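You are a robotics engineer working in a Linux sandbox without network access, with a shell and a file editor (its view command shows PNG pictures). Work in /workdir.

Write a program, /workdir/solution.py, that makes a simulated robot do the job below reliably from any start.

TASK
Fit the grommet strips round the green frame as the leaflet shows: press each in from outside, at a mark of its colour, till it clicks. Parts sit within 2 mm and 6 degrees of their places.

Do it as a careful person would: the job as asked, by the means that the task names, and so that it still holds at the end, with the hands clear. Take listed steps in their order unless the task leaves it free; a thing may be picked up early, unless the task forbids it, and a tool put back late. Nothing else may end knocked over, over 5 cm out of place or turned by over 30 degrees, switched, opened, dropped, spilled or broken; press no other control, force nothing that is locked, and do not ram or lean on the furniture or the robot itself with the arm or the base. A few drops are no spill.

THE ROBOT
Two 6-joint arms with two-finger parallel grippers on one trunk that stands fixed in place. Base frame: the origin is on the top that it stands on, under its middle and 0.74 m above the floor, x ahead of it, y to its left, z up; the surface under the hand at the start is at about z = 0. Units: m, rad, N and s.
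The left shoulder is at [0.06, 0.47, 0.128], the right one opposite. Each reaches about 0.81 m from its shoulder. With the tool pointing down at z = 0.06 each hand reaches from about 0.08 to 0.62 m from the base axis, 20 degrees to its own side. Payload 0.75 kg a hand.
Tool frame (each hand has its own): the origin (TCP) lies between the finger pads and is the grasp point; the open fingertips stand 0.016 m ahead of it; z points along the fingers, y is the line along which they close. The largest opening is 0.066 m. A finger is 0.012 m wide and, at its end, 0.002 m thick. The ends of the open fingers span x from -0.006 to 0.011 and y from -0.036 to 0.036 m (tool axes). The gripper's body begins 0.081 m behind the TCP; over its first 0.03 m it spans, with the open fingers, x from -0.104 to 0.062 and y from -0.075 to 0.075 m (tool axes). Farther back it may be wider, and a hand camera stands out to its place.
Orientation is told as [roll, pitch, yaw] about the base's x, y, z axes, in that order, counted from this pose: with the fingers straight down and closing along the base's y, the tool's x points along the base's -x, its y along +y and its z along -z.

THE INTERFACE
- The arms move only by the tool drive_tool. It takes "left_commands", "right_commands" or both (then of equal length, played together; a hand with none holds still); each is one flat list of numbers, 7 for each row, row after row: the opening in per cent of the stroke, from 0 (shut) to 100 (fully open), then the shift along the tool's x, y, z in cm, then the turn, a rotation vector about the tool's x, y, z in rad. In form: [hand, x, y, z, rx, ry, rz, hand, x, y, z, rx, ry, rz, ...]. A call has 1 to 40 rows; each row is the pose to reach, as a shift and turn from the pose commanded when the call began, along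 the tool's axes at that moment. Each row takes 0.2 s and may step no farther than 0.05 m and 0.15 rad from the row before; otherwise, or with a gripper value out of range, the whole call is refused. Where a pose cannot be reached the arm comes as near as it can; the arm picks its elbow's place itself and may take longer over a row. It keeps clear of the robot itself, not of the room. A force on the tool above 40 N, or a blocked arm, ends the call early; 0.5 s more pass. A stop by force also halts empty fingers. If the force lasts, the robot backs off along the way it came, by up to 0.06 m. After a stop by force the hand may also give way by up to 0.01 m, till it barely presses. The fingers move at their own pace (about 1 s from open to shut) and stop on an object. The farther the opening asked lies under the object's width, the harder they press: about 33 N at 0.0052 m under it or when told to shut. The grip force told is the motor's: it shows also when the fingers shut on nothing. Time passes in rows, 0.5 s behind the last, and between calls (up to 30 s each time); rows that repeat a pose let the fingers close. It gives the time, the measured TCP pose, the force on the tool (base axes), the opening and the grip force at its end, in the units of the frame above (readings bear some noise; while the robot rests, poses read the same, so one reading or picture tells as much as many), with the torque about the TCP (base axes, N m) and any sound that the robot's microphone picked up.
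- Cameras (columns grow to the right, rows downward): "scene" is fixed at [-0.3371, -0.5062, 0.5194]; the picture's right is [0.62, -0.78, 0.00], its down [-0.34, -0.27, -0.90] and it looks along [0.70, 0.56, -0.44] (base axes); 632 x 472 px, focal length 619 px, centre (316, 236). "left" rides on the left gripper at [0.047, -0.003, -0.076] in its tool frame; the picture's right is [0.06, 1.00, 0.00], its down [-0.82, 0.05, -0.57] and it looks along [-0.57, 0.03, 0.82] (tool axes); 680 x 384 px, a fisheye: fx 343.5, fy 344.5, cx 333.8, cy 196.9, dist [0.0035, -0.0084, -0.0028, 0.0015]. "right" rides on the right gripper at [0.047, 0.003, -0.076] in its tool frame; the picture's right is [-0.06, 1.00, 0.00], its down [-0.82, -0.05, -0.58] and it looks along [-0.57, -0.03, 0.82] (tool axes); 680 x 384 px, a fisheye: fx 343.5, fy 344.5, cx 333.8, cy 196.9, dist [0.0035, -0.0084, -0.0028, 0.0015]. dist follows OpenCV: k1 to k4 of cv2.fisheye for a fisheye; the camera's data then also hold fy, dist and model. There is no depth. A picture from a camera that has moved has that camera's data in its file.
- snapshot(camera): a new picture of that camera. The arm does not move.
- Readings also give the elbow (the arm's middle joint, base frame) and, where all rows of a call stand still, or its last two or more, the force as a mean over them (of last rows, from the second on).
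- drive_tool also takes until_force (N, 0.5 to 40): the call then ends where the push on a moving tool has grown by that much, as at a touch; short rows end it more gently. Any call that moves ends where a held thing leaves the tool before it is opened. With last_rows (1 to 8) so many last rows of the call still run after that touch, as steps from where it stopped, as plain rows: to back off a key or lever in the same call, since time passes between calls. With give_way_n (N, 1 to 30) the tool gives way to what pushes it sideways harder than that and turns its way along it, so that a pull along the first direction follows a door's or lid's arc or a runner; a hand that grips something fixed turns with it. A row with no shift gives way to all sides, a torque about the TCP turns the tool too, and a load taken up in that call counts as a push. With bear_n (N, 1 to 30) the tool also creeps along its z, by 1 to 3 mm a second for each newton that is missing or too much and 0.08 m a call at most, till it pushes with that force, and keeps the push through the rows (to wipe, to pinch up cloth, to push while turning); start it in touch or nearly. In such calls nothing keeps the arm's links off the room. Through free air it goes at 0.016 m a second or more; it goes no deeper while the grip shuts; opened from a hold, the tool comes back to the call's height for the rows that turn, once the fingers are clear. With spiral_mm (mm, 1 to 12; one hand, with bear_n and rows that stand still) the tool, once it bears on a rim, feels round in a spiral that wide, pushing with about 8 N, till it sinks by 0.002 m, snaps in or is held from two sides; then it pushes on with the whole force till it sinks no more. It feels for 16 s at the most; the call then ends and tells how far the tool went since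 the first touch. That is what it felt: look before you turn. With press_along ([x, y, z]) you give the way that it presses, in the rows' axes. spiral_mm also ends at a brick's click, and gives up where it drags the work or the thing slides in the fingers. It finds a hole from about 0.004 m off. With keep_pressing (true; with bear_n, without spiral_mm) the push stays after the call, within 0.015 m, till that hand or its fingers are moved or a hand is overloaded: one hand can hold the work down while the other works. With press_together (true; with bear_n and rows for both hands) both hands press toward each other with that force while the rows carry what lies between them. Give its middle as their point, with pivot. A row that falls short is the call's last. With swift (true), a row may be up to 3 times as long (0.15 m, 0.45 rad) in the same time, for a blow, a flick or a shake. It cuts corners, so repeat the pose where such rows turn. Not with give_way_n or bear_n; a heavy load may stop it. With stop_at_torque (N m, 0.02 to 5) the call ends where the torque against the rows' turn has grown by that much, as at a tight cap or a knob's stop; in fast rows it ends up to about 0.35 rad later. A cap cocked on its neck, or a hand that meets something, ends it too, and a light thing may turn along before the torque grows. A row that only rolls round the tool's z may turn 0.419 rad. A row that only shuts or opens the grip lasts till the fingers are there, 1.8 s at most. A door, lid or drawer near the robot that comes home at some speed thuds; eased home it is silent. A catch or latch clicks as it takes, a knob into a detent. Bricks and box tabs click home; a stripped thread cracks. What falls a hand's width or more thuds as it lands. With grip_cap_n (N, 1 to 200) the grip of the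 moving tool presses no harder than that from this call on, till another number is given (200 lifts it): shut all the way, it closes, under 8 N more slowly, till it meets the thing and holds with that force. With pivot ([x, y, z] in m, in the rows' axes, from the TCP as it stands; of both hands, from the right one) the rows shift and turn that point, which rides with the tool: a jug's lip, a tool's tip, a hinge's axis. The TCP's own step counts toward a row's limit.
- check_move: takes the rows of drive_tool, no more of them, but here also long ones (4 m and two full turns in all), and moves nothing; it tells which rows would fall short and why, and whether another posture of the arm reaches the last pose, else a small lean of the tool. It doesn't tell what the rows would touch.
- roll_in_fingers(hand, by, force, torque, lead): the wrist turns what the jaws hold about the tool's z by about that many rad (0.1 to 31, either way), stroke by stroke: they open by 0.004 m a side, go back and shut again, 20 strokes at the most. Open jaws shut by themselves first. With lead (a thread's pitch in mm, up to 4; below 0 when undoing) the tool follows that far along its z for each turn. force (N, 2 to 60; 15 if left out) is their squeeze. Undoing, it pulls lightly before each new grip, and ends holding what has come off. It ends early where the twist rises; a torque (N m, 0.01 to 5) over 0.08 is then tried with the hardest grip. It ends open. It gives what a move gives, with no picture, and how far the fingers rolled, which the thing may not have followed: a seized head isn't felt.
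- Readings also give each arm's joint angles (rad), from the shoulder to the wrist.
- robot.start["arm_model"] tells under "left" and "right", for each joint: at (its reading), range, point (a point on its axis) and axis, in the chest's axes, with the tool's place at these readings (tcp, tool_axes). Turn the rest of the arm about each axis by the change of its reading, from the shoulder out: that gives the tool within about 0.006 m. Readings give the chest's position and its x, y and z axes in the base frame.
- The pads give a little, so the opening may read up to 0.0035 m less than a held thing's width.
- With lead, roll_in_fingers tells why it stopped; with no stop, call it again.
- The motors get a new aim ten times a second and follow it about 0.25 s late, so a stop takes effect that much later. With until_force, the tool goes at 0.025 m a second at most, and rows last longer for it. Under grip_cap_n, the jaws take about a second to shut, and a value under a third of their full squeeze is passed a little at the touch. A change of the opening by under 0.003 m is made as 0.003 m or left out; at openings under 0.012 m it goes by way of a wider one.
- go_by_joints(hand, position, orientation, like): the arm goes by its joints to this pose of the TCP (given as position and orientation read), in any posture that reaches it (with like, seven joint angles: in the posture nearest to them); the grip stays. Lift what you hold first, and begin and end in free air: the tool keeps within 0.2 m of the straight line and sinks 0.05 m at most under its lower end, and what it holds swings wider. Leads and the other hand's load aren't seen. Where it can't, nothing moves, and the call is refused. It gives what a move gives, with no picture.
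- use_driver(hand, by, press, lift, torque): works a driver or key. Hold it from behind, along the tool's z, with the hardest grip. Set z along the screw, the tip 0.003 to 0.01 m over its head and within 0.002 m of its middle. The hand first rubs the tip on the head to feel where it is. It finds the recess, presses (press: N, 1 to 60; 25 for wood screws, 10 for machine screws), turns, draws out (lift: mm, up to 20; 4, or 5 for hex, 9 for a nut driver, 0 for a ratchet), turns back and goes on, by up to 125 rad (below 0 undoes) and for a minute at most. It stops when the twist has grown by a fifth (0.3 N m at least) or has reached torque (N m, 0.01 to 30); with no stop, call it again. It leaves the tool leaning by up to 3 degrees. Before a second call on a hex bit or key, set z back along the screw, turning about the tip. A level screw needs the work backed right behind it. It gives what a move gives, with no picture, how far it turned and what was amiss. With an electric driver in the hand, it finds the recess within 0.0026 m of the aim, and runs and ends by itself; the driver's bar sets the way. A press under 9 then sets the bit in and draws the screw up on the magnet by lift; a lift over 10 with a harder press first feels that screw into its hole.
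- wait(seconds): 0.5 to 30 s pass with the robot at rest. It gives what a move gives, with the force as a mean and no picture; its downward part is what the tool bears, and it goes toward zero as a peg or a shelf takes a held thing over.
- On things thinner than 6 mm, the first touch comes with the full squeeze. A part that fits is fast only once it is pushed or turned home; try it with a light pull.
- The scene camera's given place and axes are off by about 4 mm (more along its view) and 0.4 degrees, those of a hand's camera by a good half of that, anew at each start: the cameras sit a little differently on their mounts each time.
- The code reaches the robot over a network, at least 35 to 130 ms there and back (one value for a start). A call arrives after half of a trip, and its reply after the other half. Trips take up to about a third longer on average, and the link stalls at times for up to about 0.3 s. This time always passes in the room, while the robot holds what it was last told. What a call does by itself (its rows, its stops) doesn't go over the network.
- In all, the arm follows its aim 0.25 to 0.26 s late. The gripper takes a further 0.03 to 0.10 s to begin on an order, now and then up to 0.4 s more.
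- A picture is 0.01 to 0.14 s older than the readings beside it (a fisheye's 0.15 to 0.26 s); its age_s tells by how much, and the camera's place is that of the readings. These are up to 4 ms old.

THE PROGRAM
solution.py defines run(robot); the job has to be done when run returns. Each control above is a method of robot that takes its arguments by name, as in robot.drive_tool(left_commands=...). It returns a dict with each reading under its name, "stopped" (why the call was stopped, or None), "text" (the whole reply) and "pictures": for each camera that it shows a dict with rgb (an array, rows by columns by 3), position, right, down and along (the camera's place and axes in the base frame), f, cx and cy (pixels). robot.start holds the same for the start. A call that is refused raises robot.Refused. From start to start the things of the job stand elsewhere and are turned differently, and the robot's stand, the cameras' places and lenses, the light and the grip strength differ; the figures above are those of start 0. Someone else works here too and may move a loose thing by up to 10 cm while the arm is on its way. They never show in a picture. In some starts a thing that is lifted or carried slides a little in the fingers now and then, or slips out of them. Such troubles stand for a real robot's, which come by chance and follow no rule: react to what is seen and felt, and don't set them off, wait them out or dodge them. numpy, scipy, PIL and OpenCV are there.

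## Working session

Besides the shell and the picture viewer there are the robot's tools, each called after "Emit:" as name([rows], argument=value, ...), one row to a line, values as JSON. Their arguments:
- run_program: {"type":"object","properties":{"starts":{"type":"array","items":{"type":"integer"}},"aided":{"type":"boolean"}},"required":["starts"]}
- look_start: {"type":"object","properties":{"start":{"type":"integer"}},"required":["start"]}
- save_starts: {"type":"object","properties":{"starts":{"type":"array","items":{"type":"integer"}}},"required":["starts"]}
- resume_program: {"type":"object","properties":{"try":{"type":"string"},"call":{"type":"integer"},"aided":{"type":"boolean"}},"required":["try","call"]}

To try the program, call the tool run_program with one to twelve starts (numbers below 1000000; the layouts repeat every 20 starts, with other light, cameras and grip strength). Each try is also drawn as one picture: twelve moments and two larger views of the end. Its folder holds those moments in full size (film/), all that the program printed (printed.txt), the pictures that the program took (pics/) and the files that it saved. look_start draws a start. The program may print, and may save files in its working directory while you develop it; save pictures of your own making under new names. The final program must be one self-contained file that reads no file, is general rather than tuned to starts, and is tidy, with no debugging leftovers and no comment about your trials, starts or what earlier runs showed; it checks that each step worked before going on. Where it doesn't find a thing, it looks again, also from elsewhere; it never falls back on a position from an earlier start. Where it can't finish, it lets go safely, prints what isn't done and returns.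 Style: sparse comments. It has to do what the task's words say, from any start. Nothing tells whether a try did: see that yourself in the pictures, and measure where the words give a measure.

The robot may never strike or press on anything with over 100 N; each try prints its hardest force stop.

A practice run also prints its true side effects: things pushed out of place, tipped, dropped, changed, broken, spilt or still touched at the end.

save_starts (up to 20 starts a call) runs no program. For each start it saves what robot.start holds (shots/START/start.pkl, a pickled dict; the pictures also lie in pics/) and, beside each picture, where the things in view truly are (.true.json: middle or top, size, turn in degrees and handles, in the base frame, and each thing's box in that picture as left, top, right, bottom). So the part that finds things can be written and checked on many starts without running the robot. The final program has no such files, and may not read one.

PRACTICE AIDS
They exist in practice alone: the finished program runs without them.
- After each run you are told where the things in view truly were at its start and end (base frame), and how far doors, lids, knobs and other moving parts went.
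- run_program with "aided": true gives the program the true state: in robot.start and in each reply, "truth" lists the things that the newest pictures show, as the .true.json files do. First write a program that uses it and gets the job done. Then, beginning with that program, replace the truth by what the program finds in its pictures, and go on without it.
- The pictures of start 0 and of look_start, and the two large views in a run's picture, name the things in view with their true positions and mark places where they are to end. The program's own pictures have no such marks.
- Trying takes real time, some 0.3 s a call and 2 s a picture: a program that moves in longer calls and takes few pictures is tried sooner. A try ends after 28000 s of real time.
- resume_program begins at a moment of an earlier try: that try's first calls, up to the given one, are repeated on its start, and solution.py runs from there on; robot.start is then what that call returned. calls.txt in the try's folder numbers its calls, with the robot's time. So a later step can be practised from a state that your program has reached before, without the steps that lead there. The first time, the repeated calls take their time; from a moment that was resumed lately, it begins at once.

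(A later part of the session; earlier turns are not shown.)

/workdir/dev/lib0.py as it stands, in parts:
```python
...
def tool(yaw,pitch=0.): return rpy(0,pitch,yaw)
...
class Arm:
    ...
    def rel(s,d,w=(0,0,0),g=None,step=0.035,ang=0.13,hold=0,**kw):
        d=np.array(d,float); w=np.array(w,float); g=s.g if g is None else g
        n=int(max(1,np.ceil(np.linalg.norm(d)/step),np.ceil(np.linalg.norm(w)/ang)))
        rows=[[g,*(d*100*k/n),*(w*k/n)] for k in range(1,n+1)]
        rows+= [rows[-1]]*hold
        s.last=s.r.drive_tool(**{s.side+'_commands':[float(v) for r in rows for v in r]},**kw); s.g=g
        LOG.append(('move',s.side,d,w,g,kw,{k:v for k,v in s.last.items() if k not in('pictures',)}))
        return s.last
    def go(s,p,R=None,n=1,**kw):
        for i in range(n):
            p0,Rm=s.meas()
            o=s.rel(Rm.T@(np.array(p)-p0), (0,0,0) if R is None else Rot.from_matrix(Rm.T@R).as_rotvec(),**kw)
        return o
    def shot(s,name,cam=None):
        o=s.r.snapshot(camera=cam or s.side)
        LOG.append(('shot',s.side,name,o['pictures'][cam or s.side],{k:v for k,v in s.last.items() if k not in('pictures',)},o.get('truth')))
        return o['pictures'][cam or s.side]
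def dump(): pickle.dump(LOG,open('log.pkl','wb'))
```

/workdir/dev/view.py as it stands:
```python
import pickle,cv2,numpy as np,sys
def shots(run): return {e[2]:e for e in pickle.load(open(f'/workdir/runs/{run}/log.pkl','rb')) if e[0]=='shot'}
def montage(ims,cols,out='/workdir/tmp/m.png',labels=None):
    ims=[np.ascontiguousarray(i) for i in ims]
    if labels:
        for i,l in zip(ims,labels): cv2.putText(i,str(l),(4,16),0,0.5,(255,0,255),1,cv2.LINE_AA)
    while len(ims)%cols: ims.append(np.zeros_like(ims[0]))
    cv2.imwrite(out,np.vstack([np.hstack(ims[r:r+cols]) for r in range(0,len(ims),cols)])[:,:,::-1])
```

View /workdir/tmp/m2.png

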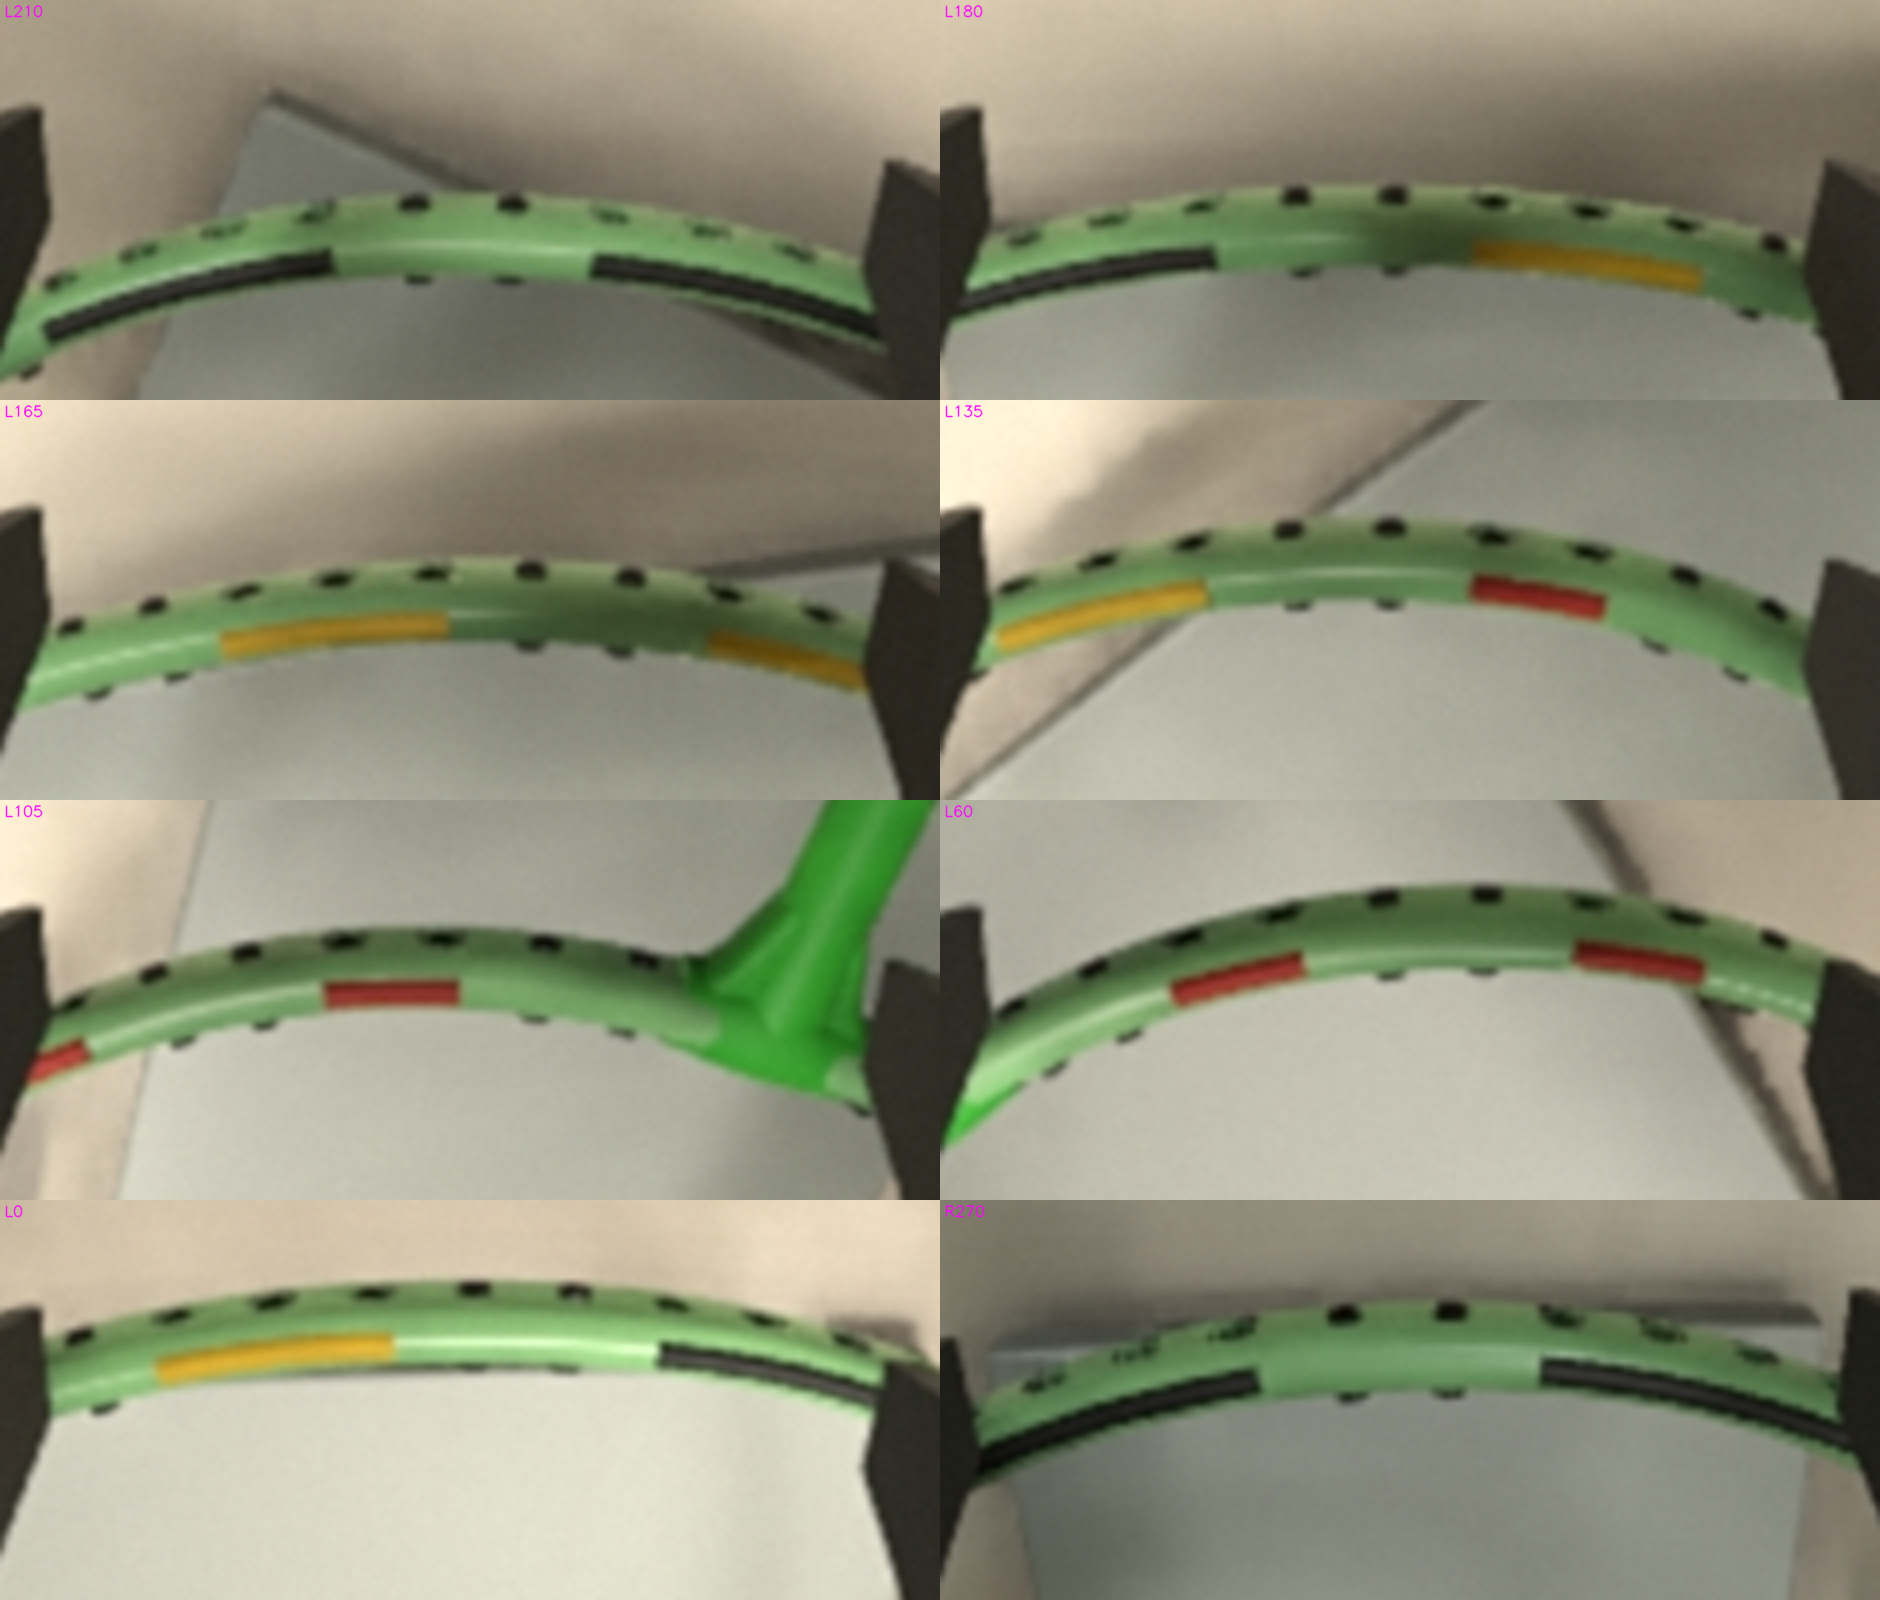

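View /workdir/tmp/m.png

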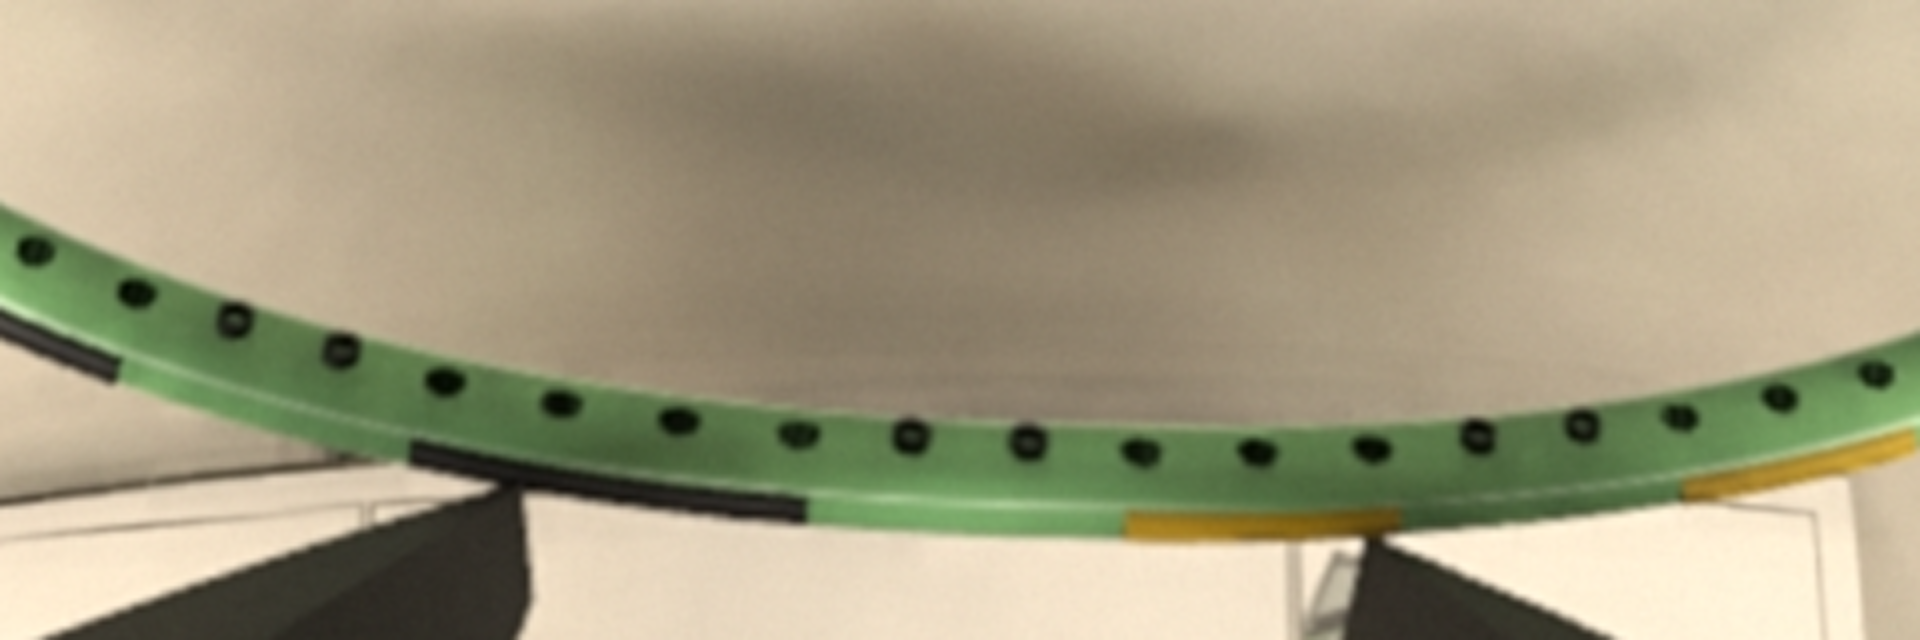

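```bash
cd /workdir; cat dev/lib0.py > solution.py; cat >> solution.py <<'EOF'
def run(robot):
  try:
    L=Arm(robot,'left'); Rr=Arm(robot,'right')
    C=np.array([0.34,0.10]); a,b=0.105,0.125
    def place(th,off,z):
        p=C+np.array([a*np.cos(th),b*np.sin(th)]); n=np.array([b*np.cos(th),a*np.sin(th)]); n/=np.linalg.norm(n)
        return np.array([*(p+n*off),z]), np.arctan2(-n[1],-n[0])
    # outside, tilted
    p,y=place(np.radians(240),0.0,0.2); L.go(p,tool(y))
    for d in range(240,29,-15):
        p,y=place(np.radians(d),-0.012,0.13)
        L.go(p,tool(y,-0.35),n=2,hold=1); L.shot('LT%d'%d)
    L.go([0.34,0.12,0.2],tool(y))
    # inside
    for d in list(range(100,-121,-20)):
        p,y=place(np.radians(d),0.012,0.125)
        L.go(p,tool(np.radians(d)+((y+np.pi-np.radians(d)+np.pi)%(2*np.pi)-np.pi),-0.3),n=2,hold=1) if d<100 else (L.go([0.34,0.12,0.2],tool(-0.5)),L.go([0.34,0.15,0.2],tool(0.8)),L.go(p,tool(y+np.pi,-0.3),n=2,hold=1))
        L.shot('LI%d'%d)
    for d in list(range(-140,-221,-20)):
        p,y=place(np.radians(d),0.012,0.125)
        L.go(p,tool(y+np.pi,-0.3),n=2,hold=1); L.shot('LI%d'%d)
    L.go([0.34,0.12,0.2],tool(-2.5))
    for j,(x,y,z,yaw,pt) in enumerate([(0.30,0.10,0.22,-3.1,0.0),(0.34,0.08,0.22,-1.57,0.0),(0.34,0.05,0.24,-1.57,0.2),(0.34,0.06,0.17,-1.57,0.0),(0.38,0.1,0.17,0,0),(0.40,0.1,0.24,0,0.1),(0.36,0.13,0.24,0.8,0.1),(0.34,0.16,0.2,1.5,0.0)]):
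        L.go([x,y,z],tool(yaw,pt),n=2,hold=1); L.shot('top%d'%j)
    L.go([0.3,0.2,0.2],tool(0))
    L.go([0.3,0.3,0.25],tool(-1.5))
    p,y=place(np.radians(210),0.0,0.2); Rr.go(p,tool(y))
    for d in range(210,346,15):
        p,y=place(np.radians(d),-0.012,0.13)
        Rr.go(p,tool(y,-0.35),n=2,hold=1); Rr.shot('RT%d'%d)
    Rr.go([0.33,-0.1,0.2],tool(1.0))
    # fingers seen by the other hand
    L.go([0.3,0.06,0.2],tool(-1.57,-0.8),n=2,hold=1)
    for j,(yaw,g) in enumerate([(0,100),(0,40),(0,0),(0.8,40),(1.57,100),(1.57,40),(1.57,0),(2.3,40),(3.14,40),(3.14,100)]):
        Rr.go([0.3,-0.03,0.17],tool(yaw),g=g,n=2,hold=3); L.shot('F%d'%j); Rr.shot('FR%d'%j)
  finally: dump()
EOF
sed -i 's/s.last=s.r.drive_tool(/s.last=Arm.latest=s.r.drive_tool(/' dev/lib0.py solution.py
```

```text
(no output)
```

Emit:
run_program(starts=[0])

```text
start 0: the program ran to its end; ended at 196 s after 201 calls; force stops 0; side effects: none; picture: runs/005_start0/film.png
truly, at the start (base frame, m): frame jig middle [0.34, 0.309, 0.049], turned -90.0 degrees; short grommet strip middle [0.278, -0.312, 0.013], turned -87.0 degrees; short grommet strip middle [0.275, -0.25, 0.013], turned -87.0 degrees; medium grommet strip middle [0.336, -0.309, 0.013], turned -87.0 degrees; medium grommet strip middle [0.333, -0.247, 0.013], turned -87.0 degrees; long grommet strip middle [0.393, -0.295, 0.013], turned -87.0 degrees; long grommet strip middle [0.388, -0.213, 0.013], turned -87.0 degrees; long grommet strip middle [0.384, -0.131, 0.013], turned -87.0 degrees; long grommet strip middle [0.438, -0.292, 0.013], turned -87.0 degrees; long grommet strip middle [0.433, -0.21, 0.013], turned -87.0 degrees; long grommet strip middle [0.428, -0.129, 0.013], turned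 -87.0 degrees; medium grommet strip middle [0.329, -0.185, 0.013], turned -87.0 degrees; medium grommet strip middle [0.326, -0.123, 0.013], turned -87.0 degrees; short grommet strip middle [0.271, -0.188, 0.013], turned -87.0 degrees; short grommet strip middle [0.268, -0.127, 0.013], turned -87.0 degrees; grommet strip board middle [0.34, -0.216, 0.006], turned -87.0 degrees
truly, at the end (base frame, m): frame jig middle [0.34, 0.309, 0.049], turned -90.0 degrees; short grommet strip middle [0.278, -0.312, 0.013], turned -87.0 degrees; short grommet strip middle [0.275, -0.25, 0.013], turned -87.0 degrees; medium grommet strip middle [0.336, -0.309, 0.013], turned -87.0 degrees; medium grommet strip middle [0.333, -0.247, 0.013], turned -87.0 degrees; long grommet strip middle [0.393, -0.295, 0.013], turned -87.0 degrees; long grommet strip middle [0.388, -0.213, 0.013], turned -87.0 degrees; long grommet strip middle [0.384, -0.131, 0.013], turned -87.0 degrees; long grommet strip middle [0.438, -0.292, 0.013], turned -87.0 degrees; long grommet strip middle [0.433, -0.21, 0.013], turned -87.0 degrees; long grommet strip middle [0.428, -0.129, 0.013], turned -87.0 degrees; medium grommet strip middle [0.329, -0.185, 0.013], turned -87.0 degrees; medium grommet strip middle [0.326, -0.123, 0.013], turned -87.0 degrees; short grommet strip middle [0.271, -0.188, 0.013], turned -87.0 degrees; short grommet strip middle [0.268, -0.127, 0.013], turned -87.0 degrees; grommet strip board middle [0.34, -0.216, 0.006], turned -87.0 degrees
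```

```bash
cd /workdir/dev; python3 -c "
from view import *
S=shots('005_start0')
n=['LT180','LT105','LI0','LI-80','top1','top5','F1','F5']
montage([S[k][3]['rgb'] for k in n],2,labels=n)
n=['F0','F2','F4','F6','F8','F9','FR1','FR2']
montage([S[k][3]['rgb'] for k in n],2,'../tmp/m2.png',labels=n)
"
```

```text
(no output)
```

View /workdir/tmp/m.png

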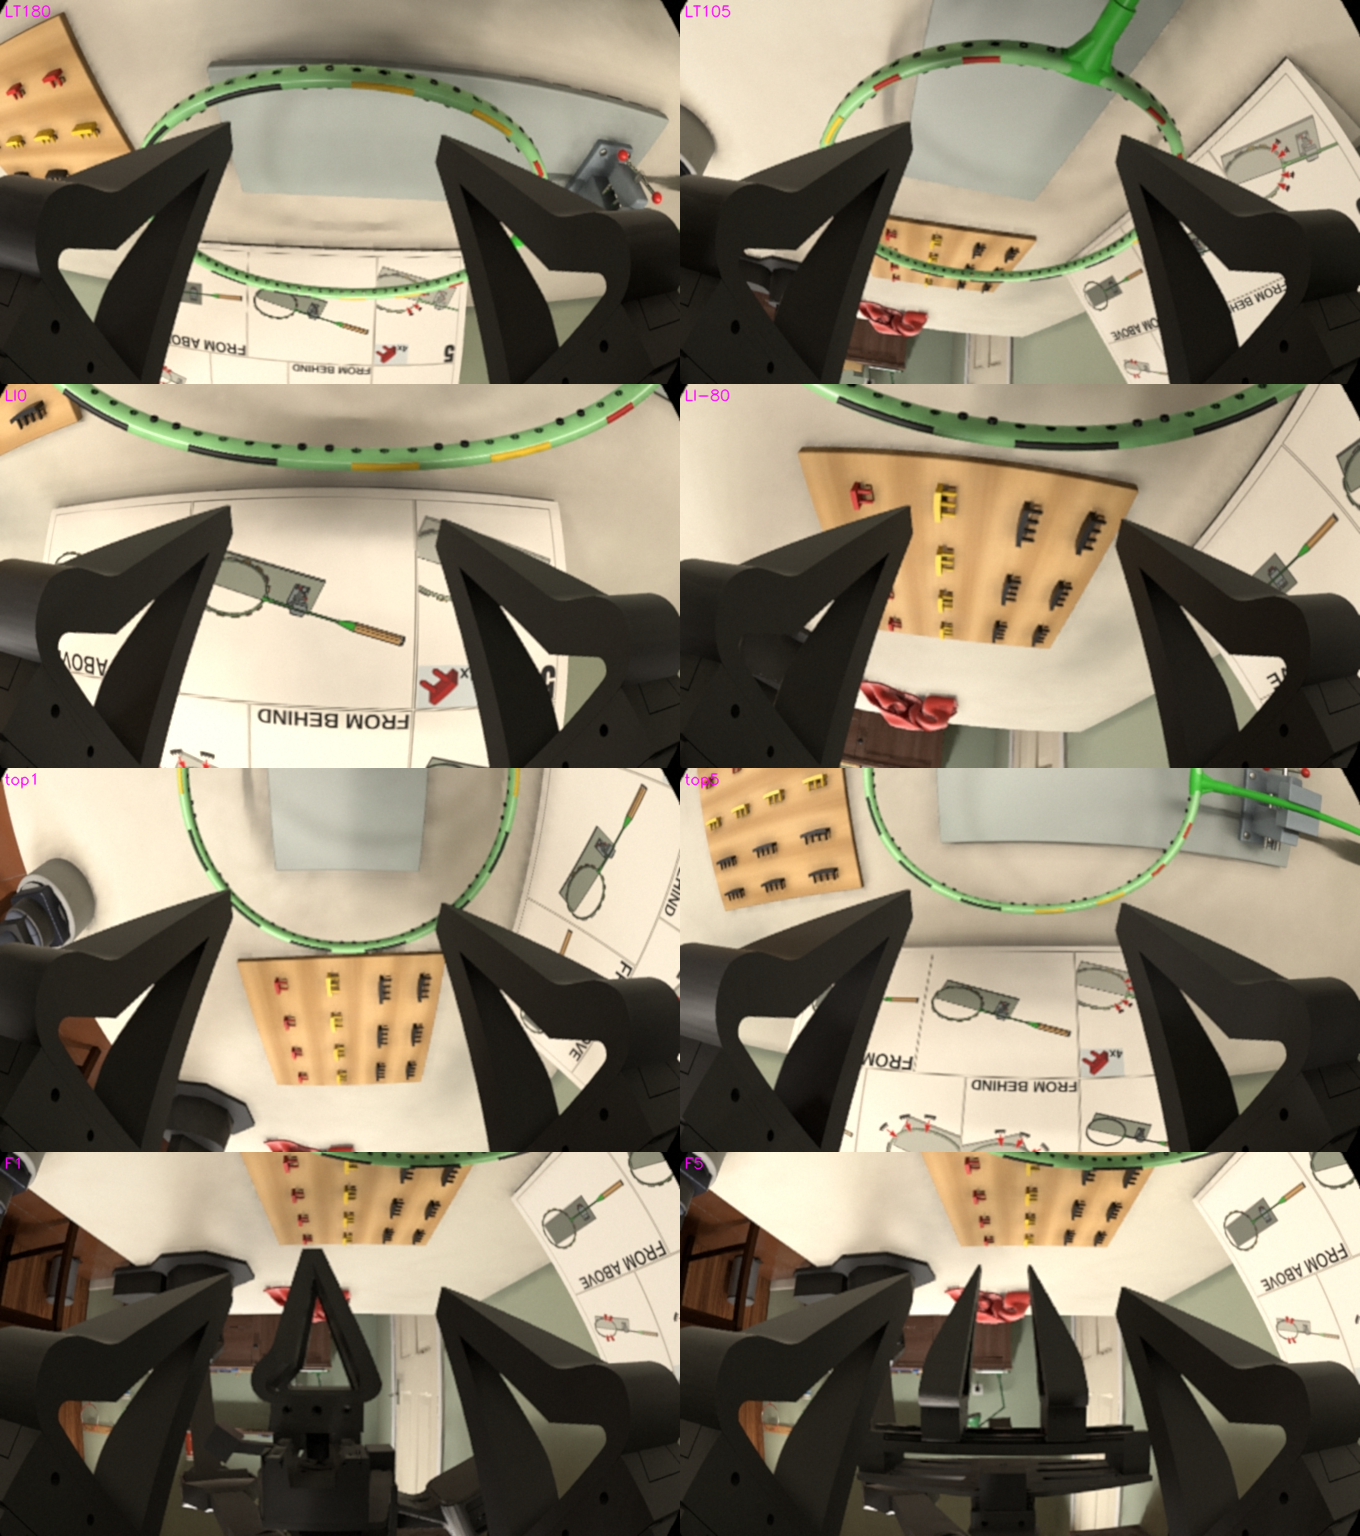

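View /workdir/tmp/m2.png

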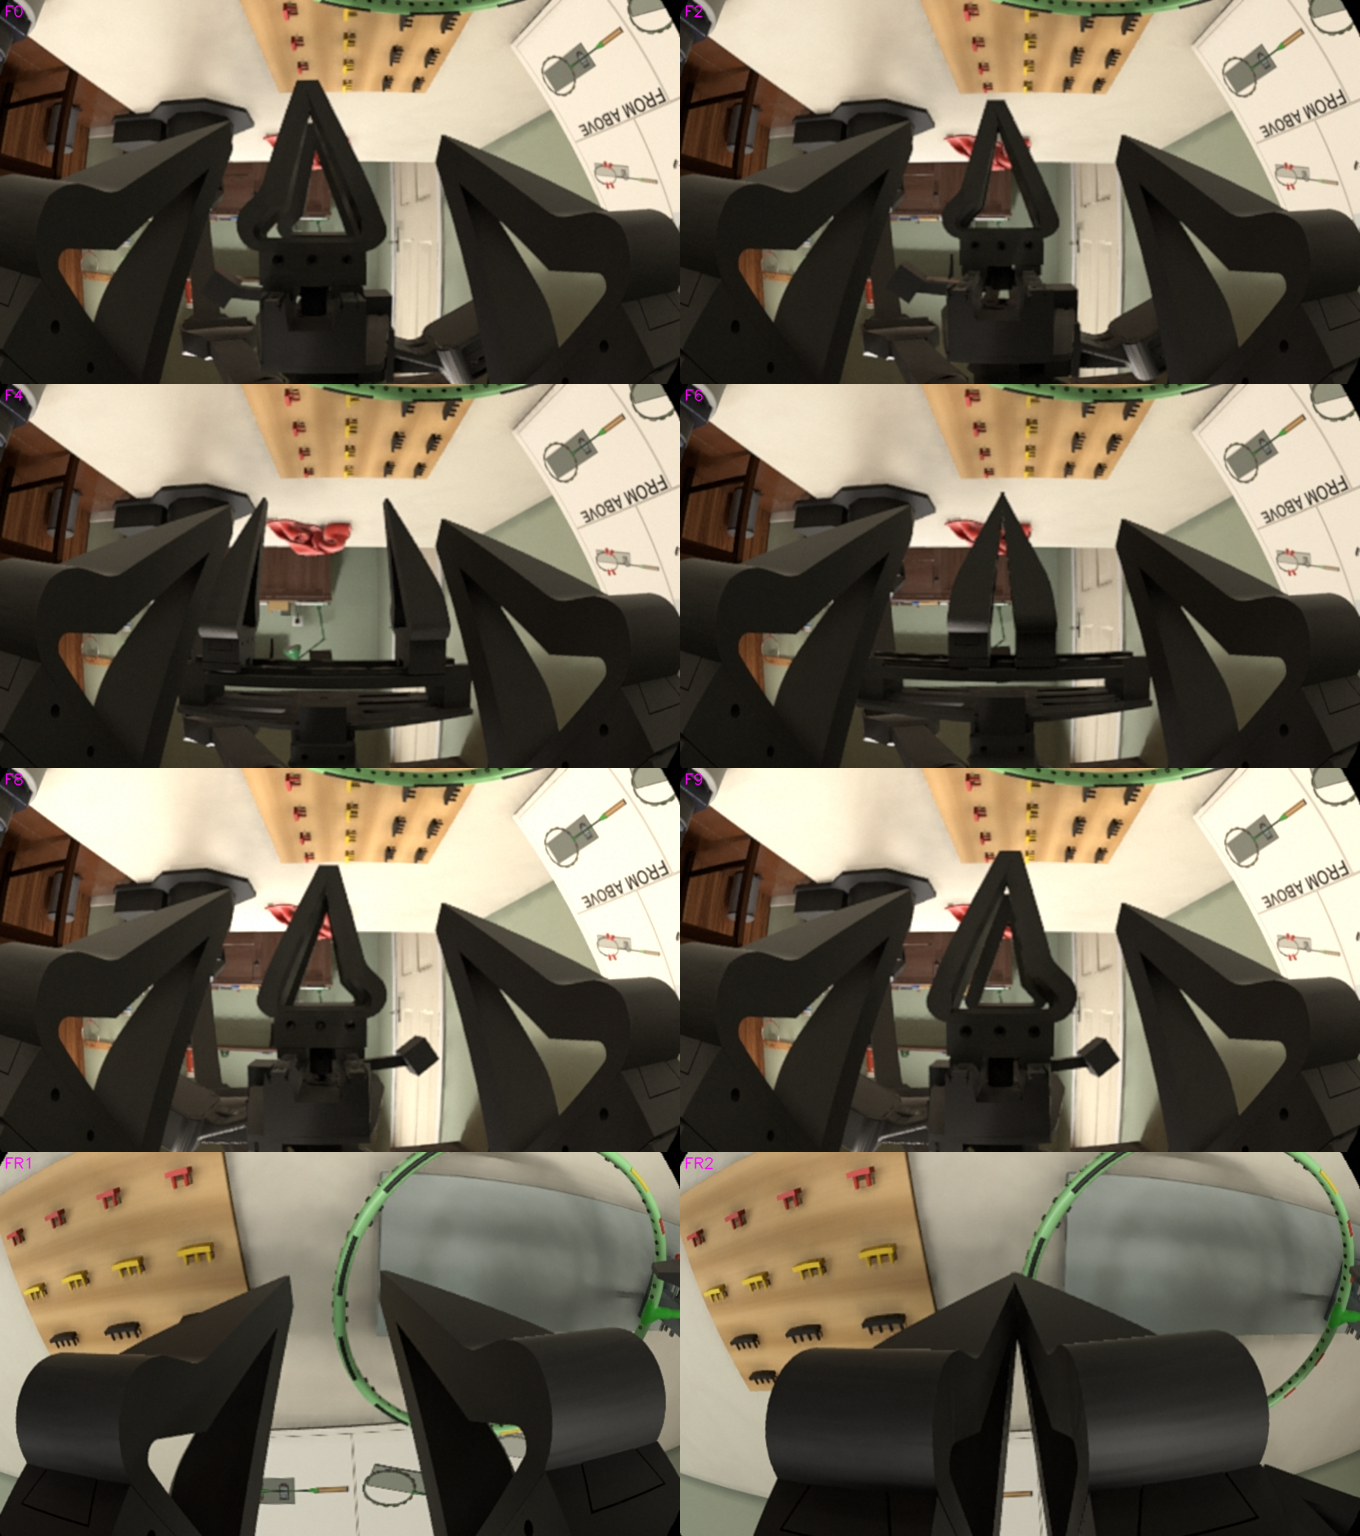

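```bash
cd /workdir/dev; cat > geo.py <<'EOF'
import numpy as np, cv2
from scipy.spatial.transform import Rotation as Rot
def campose(p):
    R=np.array([p['right'],p['down'],p['along']]).T
    u,_,v=np.linalg.svd(R); T=np.eye(4); T[:3,:3]=u@v; T[:3,3]=p['position']; return T
def inv(T):
    o=np.eye(4); o[:3,:3]=T[:3,:3].T; o[:3,3]=-T[:3,:3].T@T[:3,3]; return o
def se3(x):
    T=np.eye(4); T[:3,:3]=Rot.from_rotvec(x[3:6]).as_matrix(); T[:3,3]=x[:3]; return T
def tovec(T): return np.r_[T[:3,3],Rot.from_matrix(T[:3,:3]).as_rotvec()]
def ap(T,P): return P@T[:3,:3].T+T[:3,3]
def proj(p,P):
    r=np.hypot(P[...,0],P[...,1])+1e-12; th=np.arctan2(r,P[...,2]); k=p['dist']; t2=th*th
    d=th*(1+t2*(k[0]+t2*(k[1]+t2*(k[2]+t2*k[3]))))/r
    return np.stack([p['f']*d*P[...,0]+p['cx'],p['fy']*d*P[...,1]+p['cy']],-1)
def rays(p,uv):
    x=(uv[...,0]-p['cx'])/p['f']; y=(uv[...,1]-p['cy'])/p['fy']; d=np.hypot(x,y)+1e-12; th=d.copy(); k=p['dist']
    for i in range(6):
        t2=th*th; th=d/(1+t2*(k[0]+t2*(k[1]+t2*(k[2]+t2*k[3]))))
    s=np.sin(th)/d
    return np.stack([x*s,y*s,np.cos(th)],-1)
def samp(img,uv):
    sh=uv.shape[:-1]; m=uv.reshape(-1,2).astype(np.float32); n=len(m); pad=(-n)%256
    m=np.vstack([m,np.zeros((pad,2),np.float32)]).reshape(-1,256,2)
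    o=cv2.remap(img,m,None,cv2.INTER_CUBIC,borderMode=cv2.BORDER_REPLICATE)
    return o.reshape((-1,)+img.shape[2:])[:n].reshape(sh+img.shape[2:])
EOF
cat > t1.py <<'EOF'
from geo import *; from view import *
S=shots('005_start0')
# rectified top views on plane z=.088
ims=[]
for k in ['top0','top2','top5','LT180']:
    p=S[k][3]; T=inv(campose(p))
    xs,ys=np.meshgrid(np.linspace(0.49,0.19,600),np.linspace(0.25,-0.05,600),indexing='ij')
    P=np.stack([xs,ys,xs*0+0.088],-1)
    ims.append(samp(p['rgb'],proj(p,ap(T,P))))
montage(ims,2)
im=S['LI0'][3]['rgb']
for c in (335,385,480): print(c); print(im[50:95:1,c].T)
EOF
python3 t1.py
```

```text
335
[[144 145 145 143 143 144 144 144 143 144 142 136 128 117 108 107 110 111
  110 111 113 114 116 118 120 120 125 131 133 128 114 105 101  98  96  98
  100 105 108 108 107 107 106 105 104]
 [129 131 130 129 130 130 130 130 130 131 131 130 131 131 132 138 146 150
  151 154 158 159 160 164 167 166 169 172 172 167 154 146 141 135 130 124
  115 107 103  99  98  97  97  96  95]
 [109 110 108 107 107 108 108 109 109 110 109 105 102  95  89  89  92  93
   92  93  96  97  98 100 102 103 108 115 116 110  98  90  86  82  81  80
   80  82  83  84  83  82  82  81  80]]
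385
[[151 150 151 150 150 149 150 151 149 149 150 150 148 134 100  60  45  50
   65  88 107 111 111 111 110 109 111 118 132 136 138 145 149 144 135 123
  119 114 110 110 110 111 110 108 108]
 [137 137 138 137 137 137 137 138 136 136 136 139 144 139 114  78  65  71
   91 121 144 150 152 152 151 151 151 152 151 134 118 115 116 113 106  98
  100 101 100 101 101 101 100  99  98]
 [114 114 115 115 115 114 113 115 114 114 114 115 116 107  81  47  36  41
   55  75  90  93  92  92  92  92  93  95  92  66  41  33  33  31  27  28
   44  62  76  83  86  87  86  85  84]]
480
[[191 190 191 190 184 163 136 121 121 124 127 131 132 136 141 142 145 147
  149 153 166 188 195 170 146 137 132 128 125 129 146 166 177 178 177 177
  176 175 175 173 169 168 166 165 165]
 [177 177 177 176 176 167 153 152 161 169 174 179 181 186 192 194 197 199
  200 203 211 229 234 212 193 186 182 176 167 159 160 165 167 164 162 162
  161 161 162 158 154 153 153 152 150]
 [151 150 150 150 147 132 111 100 102 105 108 112 114 116 121 122 124 125
  127 131 143 165 170 147 125 117 112 108 104 104 116 132 139 138 137 137
  135 135 135 133 129 128 127 127 125]]
```

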